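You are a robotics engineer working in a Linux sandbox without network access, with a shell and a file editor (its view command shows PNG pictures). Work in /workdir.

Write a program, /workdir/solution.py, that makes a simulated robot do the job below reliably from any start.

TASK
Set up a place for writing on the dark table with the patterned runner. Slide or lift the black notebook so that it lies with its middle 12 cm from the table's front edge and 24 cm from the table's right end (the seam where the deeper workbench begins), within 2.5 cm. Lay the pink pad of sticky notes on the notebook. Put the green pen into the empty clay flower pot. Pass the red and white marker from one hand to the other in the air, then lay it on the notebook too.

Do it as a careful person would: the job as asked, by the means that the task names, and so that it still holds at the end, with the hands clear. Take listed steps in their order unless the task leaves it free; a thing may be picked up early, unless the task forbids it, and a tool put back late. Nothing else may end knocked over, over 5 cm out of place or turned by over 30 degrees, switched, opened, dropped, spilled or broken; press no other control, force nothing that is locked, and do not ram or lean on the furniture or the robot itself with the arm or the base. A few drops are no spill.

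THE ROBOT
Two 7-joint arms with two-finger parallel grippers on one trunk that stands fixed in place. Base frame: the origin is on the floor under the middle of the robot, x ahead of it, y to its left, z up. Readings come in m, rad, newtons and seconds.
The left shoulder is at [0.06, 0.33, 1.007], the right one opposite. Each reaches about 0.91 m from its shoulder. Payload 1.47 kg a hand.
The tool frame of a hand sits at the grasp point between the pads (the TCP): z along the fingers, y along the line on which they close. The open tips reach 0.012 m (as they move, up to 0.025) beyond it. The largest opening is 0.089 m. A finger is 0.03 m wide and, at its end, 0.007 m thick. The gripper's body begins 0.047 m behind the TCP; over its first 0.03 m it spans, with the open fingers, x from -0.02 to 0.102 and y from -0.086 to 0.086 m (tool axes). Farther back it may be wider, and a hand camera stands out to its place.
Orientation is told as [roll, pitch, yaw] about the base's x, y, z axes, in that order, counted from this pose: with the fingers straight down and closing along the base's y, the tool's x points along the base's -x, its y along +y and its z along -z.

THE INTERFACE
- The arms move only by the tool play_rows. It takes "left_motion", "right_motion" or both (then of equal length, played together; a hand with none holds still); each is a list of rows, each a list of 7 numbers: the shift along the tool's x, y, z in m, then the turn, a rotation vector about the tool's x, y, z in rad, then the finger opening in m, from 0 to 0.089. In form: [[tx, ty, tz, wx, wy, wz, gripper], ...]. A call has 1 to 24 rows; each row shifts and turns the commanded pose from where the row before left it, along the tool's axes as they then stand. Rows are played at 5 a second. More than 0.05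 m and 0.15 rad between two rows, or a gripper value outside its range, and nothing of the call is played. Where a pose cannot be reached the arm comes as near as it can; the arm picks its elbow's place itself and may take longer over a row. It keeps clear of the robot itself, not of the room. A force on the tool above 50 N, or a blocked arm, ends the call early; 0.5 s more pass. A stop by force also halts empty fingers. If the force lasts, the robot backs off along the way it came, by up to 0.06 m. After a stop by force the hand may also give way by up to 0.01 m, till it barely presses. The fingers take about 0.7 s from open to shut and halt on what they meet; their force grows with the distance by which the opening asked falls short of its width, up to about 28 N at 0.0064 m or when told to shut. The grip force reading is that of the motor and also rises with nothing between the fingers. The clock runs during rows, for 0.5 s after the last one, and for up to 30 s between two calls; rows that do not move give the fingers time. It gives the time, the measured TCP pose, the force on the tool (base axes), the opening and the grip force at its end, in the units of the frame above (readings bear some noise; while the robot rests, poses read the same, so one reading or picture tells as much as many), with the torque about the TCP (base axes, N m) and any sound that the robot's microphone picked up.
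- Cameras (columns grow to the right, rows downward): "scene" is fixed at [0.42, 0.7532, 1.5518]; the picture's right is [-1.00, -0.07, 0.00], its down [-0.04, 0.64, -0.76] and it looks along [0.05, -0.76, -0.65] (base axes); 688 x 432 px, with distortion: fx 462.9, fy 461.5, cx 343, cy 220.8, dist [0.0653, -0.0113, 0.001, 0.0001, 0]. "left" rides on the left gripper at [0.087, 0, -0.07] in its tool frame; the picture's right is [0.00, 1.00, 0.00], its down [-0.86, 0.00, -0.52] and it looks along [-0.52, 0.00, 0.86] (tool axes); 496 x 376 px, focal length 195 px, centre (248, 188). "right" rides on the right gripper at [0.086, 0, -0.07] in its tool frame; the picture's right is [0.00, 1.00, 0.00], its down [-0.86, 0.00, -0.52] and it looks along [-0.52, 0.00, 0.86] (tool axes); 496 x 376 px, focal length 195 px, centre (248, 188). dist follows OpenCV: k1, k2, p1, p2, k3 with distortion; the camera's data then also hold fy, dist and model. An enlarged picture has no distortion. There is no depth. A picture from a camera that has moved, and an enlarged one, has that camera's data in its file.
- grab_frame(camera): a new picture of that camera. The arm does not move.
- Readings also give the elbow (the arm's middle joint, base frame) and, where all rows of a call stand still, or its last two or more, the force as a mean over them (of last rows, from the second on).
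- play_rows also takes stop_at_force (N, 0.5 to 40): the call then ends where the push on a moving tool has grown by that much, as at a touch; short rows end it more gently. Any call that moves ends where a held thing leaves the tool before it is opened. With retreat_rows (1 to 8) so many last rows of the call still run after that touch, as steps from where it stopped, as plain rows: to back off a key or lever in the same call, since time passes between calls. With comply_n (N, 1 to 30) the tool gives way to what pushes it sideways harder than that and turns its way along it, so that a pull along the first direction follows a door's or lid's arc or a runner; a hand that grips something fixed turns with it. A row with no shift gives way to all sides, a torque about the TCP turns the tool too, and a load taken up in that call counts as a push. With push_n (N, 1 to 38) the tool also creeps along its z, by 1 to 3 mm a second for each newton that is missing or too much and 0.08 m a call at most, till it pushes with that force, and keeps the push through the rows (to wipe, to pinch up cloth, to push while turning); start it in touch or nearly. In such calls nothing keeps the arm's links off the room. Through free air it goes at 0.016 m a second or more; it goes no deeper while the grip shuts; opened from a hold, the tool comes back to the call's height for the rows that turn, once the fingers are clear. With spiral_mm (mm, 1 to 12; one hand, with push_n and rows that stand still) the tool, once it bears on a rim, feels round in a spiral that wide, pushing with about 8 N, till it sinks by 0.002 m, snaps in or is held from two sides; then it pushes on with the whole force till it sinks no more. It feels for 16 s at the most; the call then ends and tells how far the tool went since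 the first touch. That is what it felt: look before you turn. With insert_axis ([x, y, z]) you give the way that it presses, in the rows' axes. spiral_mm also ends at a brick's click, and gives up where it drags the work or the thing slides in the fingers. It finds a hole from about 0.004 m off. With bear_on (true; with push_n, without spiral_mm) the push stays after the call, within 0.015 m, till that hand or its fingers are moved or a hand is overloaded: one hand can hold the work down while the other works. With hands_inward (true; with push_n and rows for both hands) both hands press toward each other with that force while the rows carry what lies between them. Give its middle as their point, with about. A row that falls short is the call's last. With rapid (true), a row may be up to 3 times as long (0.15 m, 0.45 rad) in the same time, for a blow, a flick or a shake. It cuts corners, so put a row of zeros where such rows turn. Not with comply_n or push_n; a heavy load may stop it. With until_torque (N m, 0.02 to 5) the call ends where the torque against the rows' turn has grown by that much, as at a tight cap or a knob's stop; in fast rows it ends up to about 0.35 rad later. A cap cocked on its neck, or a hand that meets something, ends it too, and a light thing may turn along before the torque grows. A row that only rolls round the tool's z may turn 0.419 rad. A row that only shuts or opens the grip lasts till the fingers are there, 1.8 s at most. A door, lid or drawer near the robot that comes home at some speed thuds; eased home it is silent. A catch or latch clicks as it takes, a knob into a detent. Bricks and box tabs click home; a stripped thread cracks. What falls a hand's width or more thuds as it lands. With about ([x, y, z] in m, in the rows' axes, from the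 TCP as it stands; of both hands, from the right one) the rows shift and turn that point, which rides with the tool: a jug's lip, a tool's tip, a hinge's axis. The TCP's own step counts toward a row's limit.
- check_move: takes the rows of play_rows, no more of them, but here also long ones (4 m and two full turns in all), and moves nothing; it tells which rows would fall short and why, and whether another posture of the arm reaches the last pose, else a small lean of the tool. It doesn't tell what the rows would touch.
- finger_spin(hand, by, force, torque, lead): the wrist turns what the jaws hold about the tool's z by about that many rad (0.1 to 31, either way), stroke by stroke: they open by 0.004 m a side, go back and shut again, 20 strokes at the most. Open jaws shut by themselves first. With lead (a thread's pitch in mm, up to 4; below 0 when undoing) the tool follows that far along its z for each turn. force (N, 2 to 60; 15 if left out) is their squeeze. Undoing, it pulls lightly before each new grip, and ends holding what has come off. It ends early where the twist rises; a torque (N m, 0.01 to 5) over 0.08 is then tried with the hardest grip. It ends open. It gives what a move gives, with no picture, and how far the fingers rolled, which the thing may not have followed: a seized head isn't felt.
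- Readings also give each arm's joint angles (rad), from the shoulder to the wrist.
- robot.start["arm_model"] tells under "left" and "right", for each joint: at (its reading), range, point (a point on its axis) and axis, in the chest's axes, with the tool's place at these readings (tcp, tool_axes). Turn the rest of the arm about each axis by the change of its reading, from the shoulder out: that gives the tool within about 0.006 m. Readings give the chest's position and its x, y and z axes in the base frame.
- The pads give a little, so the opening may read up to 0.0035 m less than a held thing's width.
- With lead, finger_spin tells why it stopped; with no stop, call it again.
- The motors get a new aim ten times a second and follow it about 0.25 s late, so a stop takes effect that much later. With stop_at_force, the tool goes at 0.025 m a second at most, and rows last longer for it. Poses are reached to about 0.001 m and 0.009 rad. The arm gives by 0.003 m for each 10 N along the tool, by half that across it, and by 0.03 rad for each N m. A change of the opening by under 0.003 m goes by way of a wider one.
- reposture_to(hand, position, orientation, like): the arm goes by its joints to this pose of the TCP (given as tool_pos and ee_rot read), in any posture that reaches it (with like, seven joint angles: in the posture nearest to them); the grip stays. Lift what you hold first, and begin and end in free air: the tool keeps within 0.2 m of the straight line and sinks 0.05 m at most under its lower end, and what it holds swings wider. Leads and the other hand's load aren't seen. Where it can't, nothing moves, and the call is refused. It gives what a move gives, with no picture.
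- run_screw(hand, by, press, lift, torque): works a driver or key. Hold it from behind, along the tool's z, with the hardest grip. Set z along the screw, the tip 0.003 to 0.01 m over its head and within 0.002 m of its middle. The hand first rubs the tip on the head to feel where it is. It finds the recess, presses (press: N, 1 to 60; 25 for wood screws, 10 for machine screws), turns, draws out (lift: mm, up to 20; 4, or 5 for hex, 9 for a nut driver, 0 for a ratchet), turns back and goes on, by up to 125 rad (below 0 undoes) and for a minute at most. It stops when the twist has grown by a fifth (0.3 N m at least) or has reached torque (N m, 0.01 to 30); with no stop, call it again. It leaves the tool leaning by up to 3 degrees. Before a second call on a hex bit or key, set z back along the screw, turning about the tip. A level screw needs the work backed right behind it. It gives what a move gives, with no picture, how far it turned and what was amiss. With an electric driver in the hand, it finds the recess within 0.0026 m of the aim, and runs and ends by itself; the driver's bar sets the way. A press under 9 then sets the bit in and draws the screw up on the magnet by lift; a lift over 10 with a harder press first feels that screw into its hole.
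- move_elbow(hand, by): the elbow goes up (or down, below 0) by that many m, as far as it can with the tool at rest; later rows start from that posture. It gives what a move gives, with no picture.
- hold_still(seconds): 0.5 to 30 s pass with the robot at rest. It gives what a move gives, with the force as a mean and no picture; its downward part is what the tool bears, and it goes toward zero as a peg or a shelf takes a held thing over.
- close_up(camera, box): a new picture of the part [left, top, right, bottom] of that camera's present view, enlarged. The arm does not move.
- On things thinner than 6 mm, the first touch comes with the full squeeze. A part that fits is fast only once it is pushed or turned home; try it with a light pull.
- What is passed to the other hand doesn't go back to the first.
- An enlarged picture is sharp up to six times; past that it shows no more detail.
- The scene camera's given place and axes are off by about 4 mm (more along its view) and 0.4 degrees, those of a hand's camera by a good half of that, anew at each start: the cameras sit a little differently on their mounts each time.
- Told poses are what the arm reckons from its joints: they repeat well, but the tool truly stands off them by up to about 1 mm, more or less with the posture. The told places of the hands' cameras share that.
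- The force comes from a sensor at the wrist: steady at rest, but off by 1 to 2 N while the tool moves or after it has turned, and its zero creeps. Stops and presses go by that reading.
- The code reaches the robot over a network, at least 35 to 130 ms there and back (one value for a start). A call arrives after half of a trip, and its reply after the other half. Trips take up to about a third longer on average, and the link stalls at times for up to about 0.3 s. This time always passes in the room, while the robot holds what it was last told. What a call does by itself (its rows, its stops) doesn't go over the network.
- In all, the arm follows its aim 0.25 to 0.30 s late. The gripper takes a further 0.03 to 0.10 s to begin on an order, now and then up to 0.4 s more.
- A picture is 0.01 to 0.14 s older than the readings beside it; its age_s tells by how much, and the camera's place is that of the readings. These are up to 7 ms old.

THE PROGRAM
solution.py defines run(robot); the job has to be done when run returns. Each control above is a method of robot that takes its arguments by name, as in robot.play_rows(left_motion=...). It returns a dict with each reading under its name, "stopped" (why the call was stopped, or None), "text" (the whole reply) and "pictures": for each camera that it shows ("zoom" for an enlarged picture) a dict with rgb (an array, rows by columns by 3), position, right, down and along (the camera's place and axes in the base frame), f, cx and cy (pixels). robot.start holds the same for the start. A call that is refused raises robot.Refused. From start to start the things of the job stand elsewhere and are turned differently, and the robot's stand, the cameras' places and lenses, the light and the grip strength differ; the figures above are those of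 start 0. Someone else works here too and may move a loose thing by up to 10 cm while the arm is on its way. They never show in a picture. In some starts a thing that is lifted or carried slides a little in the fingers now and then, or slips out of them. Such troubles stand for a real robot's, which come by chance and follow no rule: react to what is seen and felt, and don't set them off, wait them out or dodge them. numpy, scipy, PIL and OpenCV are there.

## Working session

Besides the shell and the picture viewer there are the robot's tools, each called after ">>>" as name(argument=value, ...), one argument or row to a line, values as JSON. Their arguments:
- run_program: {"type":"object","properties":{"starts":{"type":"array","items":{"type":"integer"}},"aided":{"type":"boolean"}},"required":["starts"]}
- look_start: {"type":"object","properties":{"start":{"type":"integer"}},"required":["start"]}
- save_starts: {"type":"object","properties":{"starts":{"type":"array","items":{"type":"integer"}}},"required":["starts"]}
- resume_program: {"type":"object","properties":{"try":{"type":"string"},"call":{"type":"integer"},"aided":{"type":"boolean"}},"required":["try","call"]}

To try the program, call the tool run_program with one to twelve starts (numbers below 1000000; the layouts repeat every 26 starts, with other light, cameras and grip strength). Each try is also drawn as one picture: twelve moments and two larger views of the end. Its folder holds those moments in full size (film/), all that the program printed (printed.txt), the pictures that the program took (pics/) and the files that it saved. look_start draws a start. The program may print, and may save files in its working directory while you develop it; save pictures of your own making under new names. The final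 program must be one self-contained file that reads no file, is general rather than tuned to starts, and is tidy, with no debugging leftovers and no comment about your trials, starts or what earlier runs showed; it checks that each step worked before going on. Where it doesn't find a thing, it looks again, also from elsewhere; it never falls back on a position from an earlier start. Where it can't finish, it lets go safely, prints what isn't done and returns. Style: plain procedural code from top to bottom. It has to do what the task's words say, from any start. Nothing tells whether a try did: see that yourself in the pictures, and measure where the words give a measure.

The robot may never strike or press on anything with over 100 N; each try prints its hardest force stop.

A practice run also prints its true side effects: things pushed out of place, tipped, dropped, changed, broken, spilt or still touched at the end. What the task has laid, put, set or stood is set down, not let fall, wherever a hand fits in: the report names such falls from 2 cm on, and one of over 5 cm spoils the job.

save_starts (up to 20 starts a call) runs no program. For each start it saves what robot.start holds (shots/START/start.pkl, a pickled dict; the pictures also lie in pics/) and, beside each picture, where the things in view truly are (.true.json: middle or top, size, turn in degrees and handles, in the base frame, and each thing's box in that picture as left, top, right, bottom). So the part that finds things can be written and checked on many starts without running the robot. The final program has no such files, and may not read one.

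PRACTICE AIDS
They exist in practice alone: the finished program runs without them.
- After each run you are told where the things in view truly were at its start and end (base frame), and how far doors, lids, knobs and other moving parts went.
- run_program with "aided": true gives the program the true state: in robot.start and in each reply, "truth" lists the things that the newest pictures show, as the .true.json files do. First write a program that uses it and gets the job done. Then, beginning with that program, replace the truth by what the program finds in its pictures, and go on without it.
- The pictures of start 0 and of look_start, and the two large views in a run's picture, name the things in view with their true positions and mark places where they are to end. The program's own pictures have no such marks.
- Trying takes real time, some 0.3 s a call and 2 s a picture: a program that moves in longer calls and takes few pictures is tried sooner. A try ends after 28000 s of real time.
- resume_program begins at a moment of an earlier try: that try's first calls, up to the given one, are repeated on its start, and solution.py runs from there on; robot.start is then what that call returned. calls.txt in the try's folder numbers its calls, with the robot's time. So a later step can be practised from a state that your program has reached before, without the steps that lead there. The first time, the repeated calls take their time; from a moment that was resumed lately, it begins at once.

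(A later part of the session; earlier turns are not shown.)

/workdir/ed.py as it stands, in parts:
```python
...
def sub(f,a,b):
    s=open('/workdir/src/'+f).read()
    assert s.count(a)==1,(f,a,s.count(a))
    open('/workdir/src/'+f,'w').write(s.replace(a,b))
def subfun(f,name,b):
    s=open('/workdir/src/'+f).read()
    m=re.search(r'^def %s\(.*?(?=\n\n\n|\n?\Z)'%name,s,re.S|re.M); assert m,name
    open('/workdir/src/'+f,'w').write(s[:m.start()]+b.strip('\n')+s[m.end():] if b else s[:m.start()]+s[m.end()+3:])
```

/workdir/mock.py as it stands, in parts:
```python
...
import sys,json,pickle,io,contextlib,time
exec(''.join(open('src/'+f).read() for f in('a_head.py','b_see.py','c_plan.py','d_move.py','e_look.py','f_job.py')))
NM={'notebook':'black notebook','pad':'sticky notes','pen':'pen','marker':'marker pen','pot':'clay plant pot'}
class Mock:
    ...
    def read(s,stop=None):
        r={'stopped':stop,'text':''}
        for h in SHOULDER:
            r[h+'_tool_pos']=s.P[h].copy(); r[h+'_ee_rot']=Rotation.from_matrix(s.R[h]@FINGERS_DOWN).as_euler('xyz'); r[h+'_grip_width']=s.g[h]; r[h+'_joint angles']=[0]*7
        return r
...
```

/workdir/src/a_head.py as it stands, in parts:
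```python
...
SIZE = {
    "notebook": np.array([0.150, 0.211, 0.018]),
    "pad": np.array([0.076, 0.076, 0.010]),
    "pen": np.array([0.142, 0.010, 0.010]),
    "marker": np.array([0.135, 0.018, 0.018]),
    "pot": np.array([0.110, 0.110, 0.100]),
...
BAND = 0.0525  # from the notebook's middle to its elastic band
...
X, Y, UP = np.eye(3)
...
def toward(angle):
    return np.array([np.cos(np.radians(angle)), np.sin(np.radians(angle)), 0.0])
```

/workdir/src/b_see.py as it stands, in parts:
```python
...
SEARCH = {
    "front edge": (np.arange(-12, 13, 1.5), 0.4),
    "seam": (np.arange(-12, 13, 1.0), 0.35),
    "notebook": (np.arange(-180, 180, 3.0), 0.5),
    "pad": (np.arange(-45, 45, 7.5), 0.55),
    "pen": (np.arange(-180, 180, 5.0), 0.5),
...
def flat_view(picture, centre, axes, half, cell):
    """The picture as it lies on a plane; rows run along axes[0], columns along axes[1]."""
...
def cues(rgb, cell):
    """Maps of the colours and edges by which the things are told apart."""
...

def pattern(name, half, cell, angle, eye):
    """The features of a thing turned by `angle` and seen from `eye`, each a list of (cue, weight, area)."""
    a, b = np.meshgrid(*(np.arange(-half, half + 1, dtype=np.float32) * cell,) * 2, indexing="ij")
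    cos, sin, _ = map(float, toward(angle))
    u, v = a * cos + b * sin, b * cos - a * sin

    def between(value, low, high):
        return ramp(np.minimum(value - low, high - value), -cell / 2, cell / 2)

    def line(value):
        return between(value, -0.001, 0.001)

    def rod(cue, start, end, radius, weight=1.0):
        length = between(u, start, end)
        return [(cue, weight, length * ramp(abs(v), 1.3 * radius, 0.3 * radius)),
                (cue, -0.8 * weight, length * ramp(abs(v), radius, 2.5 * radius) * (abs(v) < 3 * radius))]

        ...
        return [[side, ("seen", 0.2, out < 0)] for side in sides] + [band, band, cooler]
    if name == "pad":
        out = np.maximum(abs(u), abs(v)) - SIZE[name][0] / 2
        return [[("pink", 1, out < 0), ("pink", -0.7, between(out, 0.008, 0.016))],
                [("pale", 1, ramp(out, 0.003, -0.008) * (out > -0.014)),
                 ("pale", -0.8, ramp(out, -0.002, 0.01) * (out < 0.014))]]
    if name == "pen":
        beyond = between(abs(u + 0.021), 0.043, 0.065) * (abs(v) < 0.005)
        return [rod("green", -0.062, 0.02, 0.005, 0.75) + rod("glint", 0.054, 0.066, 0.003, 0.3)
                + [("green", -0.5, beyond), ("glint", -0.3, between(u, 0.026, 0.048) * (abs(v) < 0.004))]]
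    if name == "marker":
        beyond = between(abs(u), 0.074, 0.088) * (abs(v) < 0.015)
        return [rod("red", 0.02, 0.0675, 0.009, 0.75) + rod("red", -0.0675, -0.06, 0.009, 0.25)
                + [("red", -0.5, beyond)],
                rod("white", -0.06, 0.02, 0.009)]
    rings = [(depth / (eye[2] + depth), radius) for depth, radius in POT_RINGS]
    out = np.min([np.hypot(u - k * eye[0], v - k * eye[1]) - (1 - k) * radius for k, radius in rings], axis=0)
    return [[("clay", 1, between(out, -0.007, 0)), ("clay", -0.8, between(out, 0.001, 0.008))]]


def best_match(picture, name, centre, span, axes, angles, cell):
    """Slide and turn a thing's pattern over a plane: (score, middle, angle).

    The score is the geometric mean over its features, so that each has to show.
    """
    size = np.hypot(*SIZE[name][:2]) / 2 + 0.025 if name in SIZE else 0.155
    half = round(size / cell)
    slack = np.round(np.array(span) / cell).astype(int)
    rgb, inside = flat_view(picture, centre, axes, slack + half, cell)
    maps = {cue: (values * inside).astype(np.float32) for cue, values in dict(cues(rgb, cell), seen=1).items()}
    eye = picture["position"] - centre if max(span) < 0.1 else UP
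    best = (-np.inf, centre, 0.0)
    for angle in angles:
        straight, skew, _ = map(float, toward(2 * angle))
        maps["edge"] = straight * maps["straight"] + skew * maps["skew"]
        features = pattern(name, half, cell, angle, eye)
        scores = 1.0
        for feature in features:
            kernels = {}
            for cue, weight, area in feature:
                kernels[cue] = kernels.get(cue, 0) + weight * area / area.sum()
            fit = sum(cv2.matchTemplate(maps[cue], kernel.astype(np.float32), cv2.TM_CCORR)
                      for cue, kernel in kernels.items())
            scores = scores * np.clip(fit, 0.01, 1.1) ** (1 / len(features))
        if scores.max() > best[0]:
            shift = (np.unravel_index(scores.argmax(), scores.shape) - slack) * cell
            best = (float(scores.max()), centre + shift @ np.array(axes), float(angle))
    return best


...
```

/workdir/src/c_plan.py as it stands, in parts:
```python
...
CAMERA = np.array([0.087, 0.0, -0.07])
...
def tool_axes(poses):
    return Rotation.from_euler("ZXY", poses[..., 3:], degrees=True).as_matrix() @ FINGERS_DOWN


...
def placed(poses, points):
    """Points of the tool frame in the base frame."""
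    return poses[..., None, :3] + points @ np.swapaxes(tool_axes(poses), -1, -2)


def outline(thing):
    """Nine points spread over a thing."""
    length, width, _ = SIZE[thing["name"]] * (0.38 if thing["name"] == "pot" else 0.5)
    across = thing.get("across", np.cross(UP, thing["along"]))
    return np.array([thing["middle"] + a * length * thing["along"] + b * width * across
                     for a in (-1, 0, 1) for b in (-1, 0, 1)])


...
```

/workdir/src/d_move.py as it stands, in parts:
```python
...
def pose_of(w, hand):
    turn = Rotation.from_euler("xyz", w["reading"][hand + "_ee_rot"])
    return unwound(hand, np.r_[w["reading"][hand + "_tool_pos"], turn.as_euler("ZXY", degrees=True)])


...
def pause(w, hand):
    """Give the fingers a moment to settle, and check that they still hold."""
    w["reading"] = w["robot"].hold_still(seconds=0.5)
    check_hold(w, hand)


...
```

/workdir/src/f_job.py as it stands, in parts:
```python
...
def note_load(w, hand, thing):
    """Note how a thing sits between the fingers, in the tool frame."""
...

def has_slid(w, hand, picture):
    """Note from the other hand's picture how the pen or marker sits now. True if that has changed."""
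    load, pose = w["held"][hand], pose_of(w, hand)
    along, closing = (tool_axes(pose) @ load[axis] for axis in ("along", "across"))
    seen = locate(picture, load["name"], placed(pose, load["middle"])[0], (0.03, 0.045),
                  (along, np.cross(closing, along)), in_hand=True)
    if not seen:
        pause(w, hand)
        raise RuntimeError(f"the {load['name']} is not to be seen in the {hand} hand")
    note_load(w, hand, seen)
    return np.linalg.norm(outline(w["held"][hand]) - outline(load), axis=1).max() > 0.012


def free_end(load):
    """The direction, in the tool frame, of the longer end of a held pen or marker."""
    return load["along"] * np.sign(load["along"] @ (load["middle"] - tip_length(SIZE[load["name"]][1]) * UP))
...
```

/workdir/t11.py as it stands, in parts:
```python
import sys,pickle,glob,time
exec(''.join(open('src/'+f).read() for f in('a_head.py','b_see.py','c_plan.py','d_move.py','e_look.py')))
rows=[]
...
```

View /tmp/a.png

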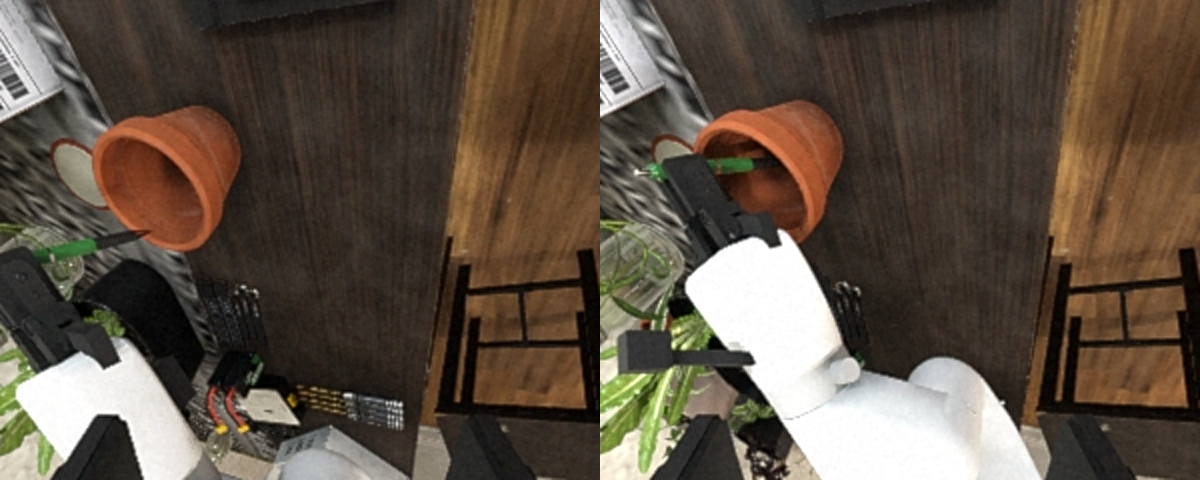

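```bash
cd /workdir; cp -r src src_v9; cat > /tmp/e1.py <<'E'
import sys; sys.path.insert(0,'/workdir')
from ed import *
sub('b_see.py','''def pattern(name, half, cell, angle, eye):
    """The features of a thing turned by `angle` and seen from `eye`, each a list of (cue, weight, area)."""
    a, b = np.meshgrid(*(np.arange(-half, half + 1, dtype=np.float32) * cell,) * 2, indexing="ij")
    cos, sin, _ = map(float, toward(angle))
    u, v = a * cos + b * sin, b * cos - a * sin

''','''def pattern(name, u, v, cell, eye):
    """A thing's features, each a list of (cue, weight, area), over its own coordinates u and v."""
''')
subfun('b_see.py','best_match','''
def best_match(picture, name, centre, span, axes, angles, cell, grip):
    """Slide and turn a thing's pattern over a plane: (score, place, angle).

    The score is the geometric mean over its features, so that each has to show.
    """
    size = np.hypot(*SIZE[name][:2]) / 2 + 0.025 if name in SIZE else 0.155
    half = round((size + abs(grip or 0)) / cell)
    slack = np.round(np.array(span) / cell).astype(int)
    rgb, inside = flat_view(picture, centre, axes, slack + half, cell)
    maps = {cue: (values * inside).astype(np.float32) for cue, values in dict(cues(rgb, cell), seen=1).items()}
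    eye = picture["position"] - centre if max(span) < 0.1 else UP
    a, b = np.meshgrid(*(np.arange(-half, half + 1, dtype=np.float32) * cell,) * 2, indexing="ij")
    off_fingers = 1 if grip is None else np.hypot(a, b) > 0.022
    best = (-np.inf, centre, 0.0)
    for angle in angles:
        cos, sin, _ = map(float, toward(angle))
        maps["edge"] = (cos * cos - sin * sin) * maps["straight"] + 2 * sin * cos * maps["skew"]
        features = pattern(name, a * cos + b * sin + (grip or 0), b * cos - a * sin, cell, eye)
        scores = 1.0
        for feature in features:
            kernels = {}
            for cue, weight, area in feature:
                shown = area * off_fingers
                kernels[cue] = kernels.get(cue, 0) + weight * shown / max(shown.sum(), area.sum() / 2)
            fit = sum(cv2.matchTemplate(maps[cue], kernel.astype(np.float32), cv2.TM_CCORR)
                      for cue, kernel in kernels.items())
            scores = scores * np.clip(fit, 0.01, 1.1) ** (1 / len(features))
        if scores.max() > best[0]:
            shift = (np.unravel_index(scores.argmax(), scores.shape) - slack) * cell
            best = (float(scores.max()), centre + shift @ np.array(axes), float(angle))
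    return best
''')
subfun('b_see.py','locate','''
def locate(picture, name, centre, span, axes=(X, Y), strictness=1.0, grip=None):
    """Find a thing on a plane within `span` of `centre`, or return None.

    A held thing points roughly along axes[0]; `centre` is then where it is held, `grip` from its middle.
    """
    angles, least = SEARCH[name]
    if grip is not None:
        angles = angles[abs(angles) <= 60]
    cell = 0.002 if name == "seam" else 0.003
    _, place, angle = best_match(picture, name, centre, span, axes, angles, cell, grip)
    if name == "pot":
        span = (0.025, 0.025)
    else:
        span, angles = (0.007, 0.007), angle + np.linspace(-0.8, 0.8, 11) * (angles[1] - angles[0])
    score, place, angle = best_match(picture, name, place, span, axes, angles, 0.0008, grip)
    if score < strictness * least:
        return None
    along = toward(angle)[:2] @ np.array(axes)
    return {"name": name, "middle": place - (grip or 0) * along, "along": along, "score": score}
''')
subfun('f_job.py','has_slid','''
def has_slid(w, hand, picture):
    """Note from the other hand's picture how the pen or marker sits now. True if that has changed."""
    load, pose = w["held"][hand], pose_of(w, hand)
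    name = load["name"]
    along, closing = (tool_axes(pose) @ load[axis] for axis in ("along", "across"))
    grip = float(-load["middle"][0] / load["along"][0])
    seen = locate(picture, name, placed(pose, load["middle"] + grip * load["along"])[0], (0.009, 0.009),
                  (along, np.cross(closing, along)), 0.55, grip)
    if not seen:
        pause(w, hand)
        raise RuntimeError(f"the {name} is not to be seen in the {hand} hand")
    note_load(w, hand, seen)
    return np.linalg.norm(outline(w["held"][hand]) - outline(load), axis=1).max() > 0.012
''')
E
python3 /tmp/e1.py; cat > t12.py <<'E'
# in-hand detector vs truth
import sys,pickle,glob,time
exec(''.join(open('src/'+f).read() for f in('a_head.py','b_see.py','c_plan.py','d_move.py','e_look.py')))
N={'pen':'pen','marker':'marker pen'}; ims=[]
for d in sys.argv[1:]:
    for f in sorted(glob.glob(d+'/p[0-9]*.pkl'))[8:]:
        p=pickle.load(open(f,'rb'))
        for h,load in p.get('held',{}).items():
            if not load or load['name']=='pad' or 'dist' in p: continue
            pose=pose_of(p,h)
            if np.linalg.norm(placed(pose,CAMERA)[0]-p['position'])<0.02: continue
            along,closing=tool_axes(pose)@load['along'],tool_axes(pose)@Y
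            grip=float(-load["middle"][0] / load["along"][0]); c=placed(pose, load["middle"] + grip * load["along"])[0]; ax=(along, np.cross(closing, along))
            r=locate(p,load['name'],c,(0.009,0.009),ax,0,grip)
            T=p['truth'][N[load['name']]]; e=np.array(ax)@(r['middle']-T['centre'])*1000
            print(f[5:],load['name'],'grip %.3f score %.2f'%(grip,r['score']),'err',np.round(e),'turn %.0f'%np.degrees(np.arcsin(r['along']@ax[1])))
            ims.append((flat_view(p,c,ax,(125,60),0.001)[0]*255).astype(np.uint8))
while len(ims)%10: ims.append(ims[0]*0)
cv2.imwrite('/tmp/a.png',np.vstack([np.hstack(ims[i:i+10]) for i in range(0,len(ims),10)])[...,::-1])
E
python3 t12.py runs/00[4-9]*
```

```text
007_start0/p043.pkl marker grip -0.040 score 0.64 err [-4.  3.] turn -2
008_start1/p044.pkl marker grip 0.040 score 0.40 err [-2. -0.] turn -1
008_start3/p036.pkl marker grip 0.040 score 0.37 err [ 0. -2.] turn -4
008_start3/p041.pkl marker grip 0.040 score 0.36 err [-1. -5.] turn -5
008_start4/p077.pkl marker grip -0.040 score 0.69 err [-6.  2.] turn -2
008_start5/p041.pkl marker grip -0.040 score 0.63 err [-5.  2.] turn -5
009_start13/p041.pkl pen grip -0.042 score 0.59 err [3. 0.] turn 2
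009_start13/p042.pkl pen grip -0.043 score 0.38 err [0. 1.] turn -1
009_start13/p047.pkl marker grip 0.040 score 0.42 err [ 2. -0.] turn -1
009_start24/p027.pkl pen grip -0.042 score 0.61 err [2. 3.] turn -2
009_start24/p028.pkl pen grip -0.079 score 0.33 err [35.  5.] turn 4
009_start24/p029.pkl pen grip -0.082 score 0.32 err [38. -2.] turn -7
009_start24/p034.pkl marker grip -0.040 score 0.79 err [ 1. -2.] turn -0
```

View /tmp/a.png

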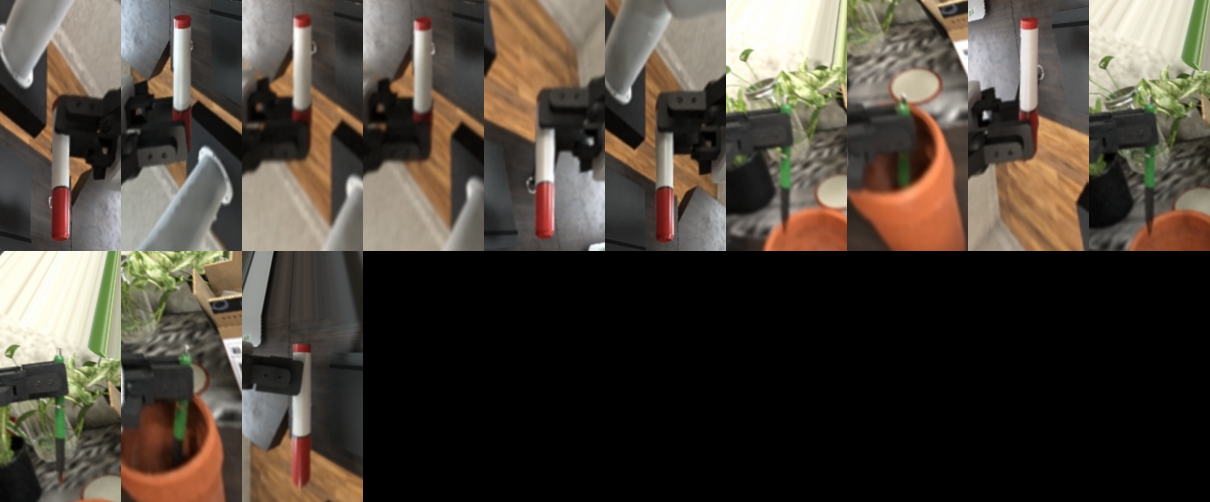

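```bash
cd /workdir; cat > /tmp/e2.py <<'E'
import sys; sys.path.insert(0,'/workdir')
from ed import *
sub('b_see.py','''    def rod(cue, start, end, radius, weight=1.0):
        length = between(u, start, end)
''','''    def rod(cue, length, radius, weight=1.0):
''')
sub('b_see.py','''        return [rod("green", -0.062, 0.02, 0.005, 0.75) + rod("glint", 0.054, 0.066, 0.003, 0.3)
''','''        barrel, nib = between(u, -0.062, 0.02), between(u, 0.054, 0.066)
        return [rod("green", barrel, 0.005, 0.75) + rod("glint", nib, 0.003, 0.3)
''')
sub('b_see.py','''        return [rod("red", 0.02, 0.0675, 0.009, 0.75) + rod("red", -0.0675, -0.06, 0.009, 0.25)
                + [("red", -0.5, beyond)],
                rod("white", -0.06, 0.02, 0.009)]
''','''        plug, barrel, cap = between(u, -0.0675, -0.06), between(u, -0.06, 0.02), between(u, 0.02, 0.0675)
        return [rod("red", cap + 2 * plug, 0.009) + [("red", -0.5, beyond)], rod("white", barrel, 0.009)]
''')
sub('b_see.py','area.sum() / 2)','area.sum() / 3)')
sub('b_see.py','"pad": (np.arange(-45, 45, 7.5), 0.55)','"pad": (np.arange(-45, 45, 7.5), 0.7)')
s=open('/workdir/src/b_see.py').read().rstrip('\n')
s+='''


def band_in_place(picture, notebook):
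    """From close by the notebook's ends are faint, but its band or its spine has to run right up to both."""
    axes = (notebook["along"], np.cross(UP, notebook["along"]))
    maps = cues(flat_view(picture, notebook["middle"], axes, (100, 100), 0.001)[0], 0.001)
    for cue, row, width in (("stripe", 100 + round(BAND / 0.001), 4), ("straight", 25, 4)):
        lines = cv2.blur(maps[cue], (1, width))[row - 6:row + 7]
        yield [round(float(part.mean(1).max()),2) for part in (lines[:, :15], lines[:, 90:110], lines[:, -15:])]


'''
open('/workdir/src/b_see.py','w').write(s)
E
python3 /tmp/e2.py; python3 t12.py runs/00[4-9]* | cut -c1-90; cat > t10.py <<'E'
# notebook seen from touching
import sys,pickle,glob,time
exec(''.join(open('src/'+f).read() for f in('a_head.py','b_see.py','c_plan.py','d_move.py','e_look.py')))
for d in sys.argv[1:]:
    out=[]
    for f in sorted(glob.glob(d+'/p[0-9]*.pkl'))[8:]:
        p=pickle.load(open(f,'rb'))
        if 'dist' in p or p['position'][2]>1.02 or len(out)>1: continue
        T=p['truth']['black notebook']; c=np.array(T['centre'])+[0,0,.008]
        if np.linalg.norm((pose_of(p,'right')[:3]-c)[:2])>.1: continue
        fs=[]
        for dd in ([0.003,0.003,0],[-0.003,-0.003,0],[.07,0,0],[0,.07,0],[0,-.07,0],[-.07,0,0],[0,.03,0],[0,-.03,0],[.02,.05,0]):
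            r=list(band_in_place(p,{'middle':c+dd,'along':toward(T['yaw'])})); fs.append('%.2f/%.2f'%(min(r[0]),min(r[1])))
        out.append('%s: %s'%(f[-6:-4],' '.join(fs)))
    print(d,*out,sep='\n  ')
E
python3 t10.py runs/009*; python3 t7.py pad runs/00[5-9]* | cut -c1-170
```

```text
007_start0/p043.pkl marker grip -0.040 score 0.67 err [-4.  3.] turn -3
008_start1/p044.pkl marker grip 0.040 score 0.67 err [-1. -1.] turn -2
008_start3/p036.pkl marker grip 0.040 score 0.63 err [ 0. -2.] turn -4
008_start3/p041.pkl marker grip 0.040 score 0.60 err [-1. -5.] turn -5
008_start4/p077.pkl marker grip -0.040 score 0.73 err [-6.  2.] turn -2
008_start5/p041.pkl marker grip -0.040 score 0.66 err [-5.  2.] turn -5
009_start13/p041.pkl pen grip -0.042 score 0.60 err [3. 0.] turn 2
009_start13/p042.pkl pen grip -0.043 score 0.38 err [0. 1.] turn -1
009_start13/p047.pkl marker grip 0.040 score 0.71 err [ 2. -0.] turn -1
009_start24/p027.pkl pen grip -0.042 score 0.63 err [2. 3.] turn -2
009_start24/p028.pkl pen grip -0.079 score 0.33 err [35.  5.] turn 4
009_start24/p029.pkl pen grip -0.082 score 0.32 err [38. -2.] turn -7
009_start24/p034.pkl marker grip -0.040 score 0.81 err [ 1. -2.] turn -0
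runs/009_start13
  18: 0.74/0.97 0.53/0.99 0.09/-0.04 0.08/0.93 0.30/0.93 0.00/-0.58 0.02/0.94 0.15/0.88 0.02/-0.17
  20: 0.91/-0.28 0.95/-0.18 0.00/-0.25 0.56/0.14 0.23/-0.30 0.00/0.61 0.55/0.27 0.20/0.22 0.37/-0.42
runs/009_start18
  18: 0.39/0.94 0.22/0.98 0.03/0.09 0.00/0.89 0.12/0.91 0.00/-0.76 0.00/0.96 0.08/0.95 0.01/-0.32
  20: 0.32/0.96 0.17/0.99 0.01/0.05 0.00/0.91 0.13/0.90 0.00/-0.80 0.00/0.93 0.10/0.92 0.03/-0.24
runs/009_start2
  10: 1.00/-0.35 1.00/-0.34 0.00/-0.59 0.10/-0.21 0.07/-0.48 0.00/-0.24 0.07/-0.28 0.11/-0.18 0.21/-0.30
  12: 1.00/-0.38 1.00/-0.38 0.00/-0.58 0.10/-0.50 0.14/-0.38 0.00/-0.33 0.09/-0.13 0.15/-0.09 0.49/-0.25
runs/009_start24
  10: 0.98/-0.47 0.99/-0.33 0.00/0.15 0.14/-0.39 0.16/-0.26 0.03/-0.71 0.14/-0.24 0.16/-0.09 0.72/0.14
  12: 0.99/-0.46 0.99/-0.37 0.00/-0.44 0.56/-0.05 0.16/-0.06 0.01/-0.73 0.57/-0.14 0.11/-0.10 0.23/-0.29
runs/009_start4
  10: 0.93/0.35 0.90/0.43 0.00/-0.19 0.83/-0.14 1.00/0.03 0.00/-0.60 0.78/0.09 0.99/-0.15 0.00/-0.30
  12: 0.93/-0.45 0.95/-0.21 0.00/-0.26 0.43/-0.06 0.17/-0.43 0.00/-0.76 0.49/-0.40 0.16/-0.05 0.28/-0.37
runs/009_start7
  10: 0.79/0.08 0.77/0.04 0.00/-0.38 0.75/-0.35 1.00/-0.13 0.00/-0.39 0.79/-0.04 0.99/-0.38 0.20/-0.42
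  12: 0.96/-0.41 0.98/-0.31 0.00/-0.18 0.57/-0.01 0.05/-0.06 0.00/-0.78 0.68/0.05 0.08/-0.07 0.06/-0.46
pad 007_start0 15 med 0.97 1.2 11:0.58/1/1@0.31 12:0.71/2/0@0.28 15:0.53/2/1@0.30 18:0.54/1/1@0.31
pad 008_start1 18 med 0.97 1.7 22:0.95/6/0@0.08
pad 008_start2 23 med 0.96 1.3 13:0.53/6/-4@0.32 14:0.54/5/-4@0.31 17:0.70/1/1@0.01
pad 008_start3 13 med 0.97 2.2 30:0.73/2/1@0.17 46:0.79/17/-6@0.15 55:0.89/5/2@0.05
pad 008_start4 32 med 0.97 2.0 10:0.75/6/-3@0.27 30:0.85/9/0@0.44 34:0.98/5/0@0.16 78:0.85/6/0@0.30
pad 008_start5 9 med 0.98 1.2 37:0.87/5/-3@0.19
pad 008_start6 26 med 0.96 1.7 11:0.90/6/0@0.37 12:0.77/5/0@0.35 20:0.86/6/2@0.38 67:0.66/3/0@0.05 74:0.56/3/-1@0.18
pad 009_start13 7 med 0.97 2.7 18:0.61/6/6@0.24
pad 009_start18 7 med 0.96 2.0 
pad 009_start2 1 med 0.97 1.0 
pad 009_start24 6 med 0.96 2.6 
pad 009_start4 1 med 0.97 2.3 
pad 009_start7 8 med 0.96 1.3 
```

```bash
cd /workdir; cat > t13.py <<'E'
import sys,pickle,glob,time
exec(''.join(open('src/'+f).read() for f in('a_head.py','b_see.py','c_plan.py','d_move.py','e_look.py')))
SEARCH['pad']=(SEARCH['pad'][0],-1)
cols=[]
for d,n,c in (('007_start0',11,0),('007_start0',15,0),('008_start2',13,0),('008_start2',17,0),('008_start3',30,0),('008_start3',46,0),('008_start6',67,0),('008_start6',74,0),('009_start13',18,0),('009_start13',29,[0.9205,-0.3447,0.908]),('009_start13',19,[0.9137,-0.3395,0.908])):
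    p=pickle.load(open('runs/%s/p%03d.pkl'%(d,n),'rb'))
    c=np.array(c) if c else np.array(p['truth']['sticky notes']['centre'])+[0,0,.003]
    rgb,ins=flat_view(p,c,(-X,-Y),(58,58),0.0015); m=cues(rgb,0.0015)
    print(d,n,np.round(np.median(rgb[40:76,40:76].reshape(-1,3),0),2),np.round(p['position']-c,2))
    cols.append(np.vstack([rgb]+[np.dstack([m[k]]*3) for k in('pale','pink','busy')]))
cv2.imwrite('/tmp/a.png',(np.hstack(cols)*255).astype(np.uint8)[...,::-1])
E
python3 t13.py
```

```text
007_start0 11 [0.68 0.47 0.51] [-0.11 -0.29  0.29]
007_start0 15 [0.62 0.36 0.32] [-0.09 -0.28  0.29]
008_start2 13 [0.96 0.77 0.75] [-0.07 -0.31  0.29]
008_start2 17 [0.89 0.85 0.86] [-0.   -0.01  0.29]
008_start3 30 [0.97 0.88 0.93] [0.1  0.13 0.28]
008_start3 46 [0.92 0.75 0.82] [ 0.13 -0.06  0.14]
008_start6 67 [0.85 0.89 0.92] [ 0.01 -0.05  0.27]
008_start6 74 [0.83 0.87 0.9 ] [-0.01 -0.18  0.38]
009_start13 18 [1.   0.94 0.97] [-0.23 -0.06  0.1 ]
009_start13 29 [1. 1. 1.] [-0.11  0.01  0.29]
009_start13 19 [1.   0.99 0.98] [-0.4   0.17  0.29]
```

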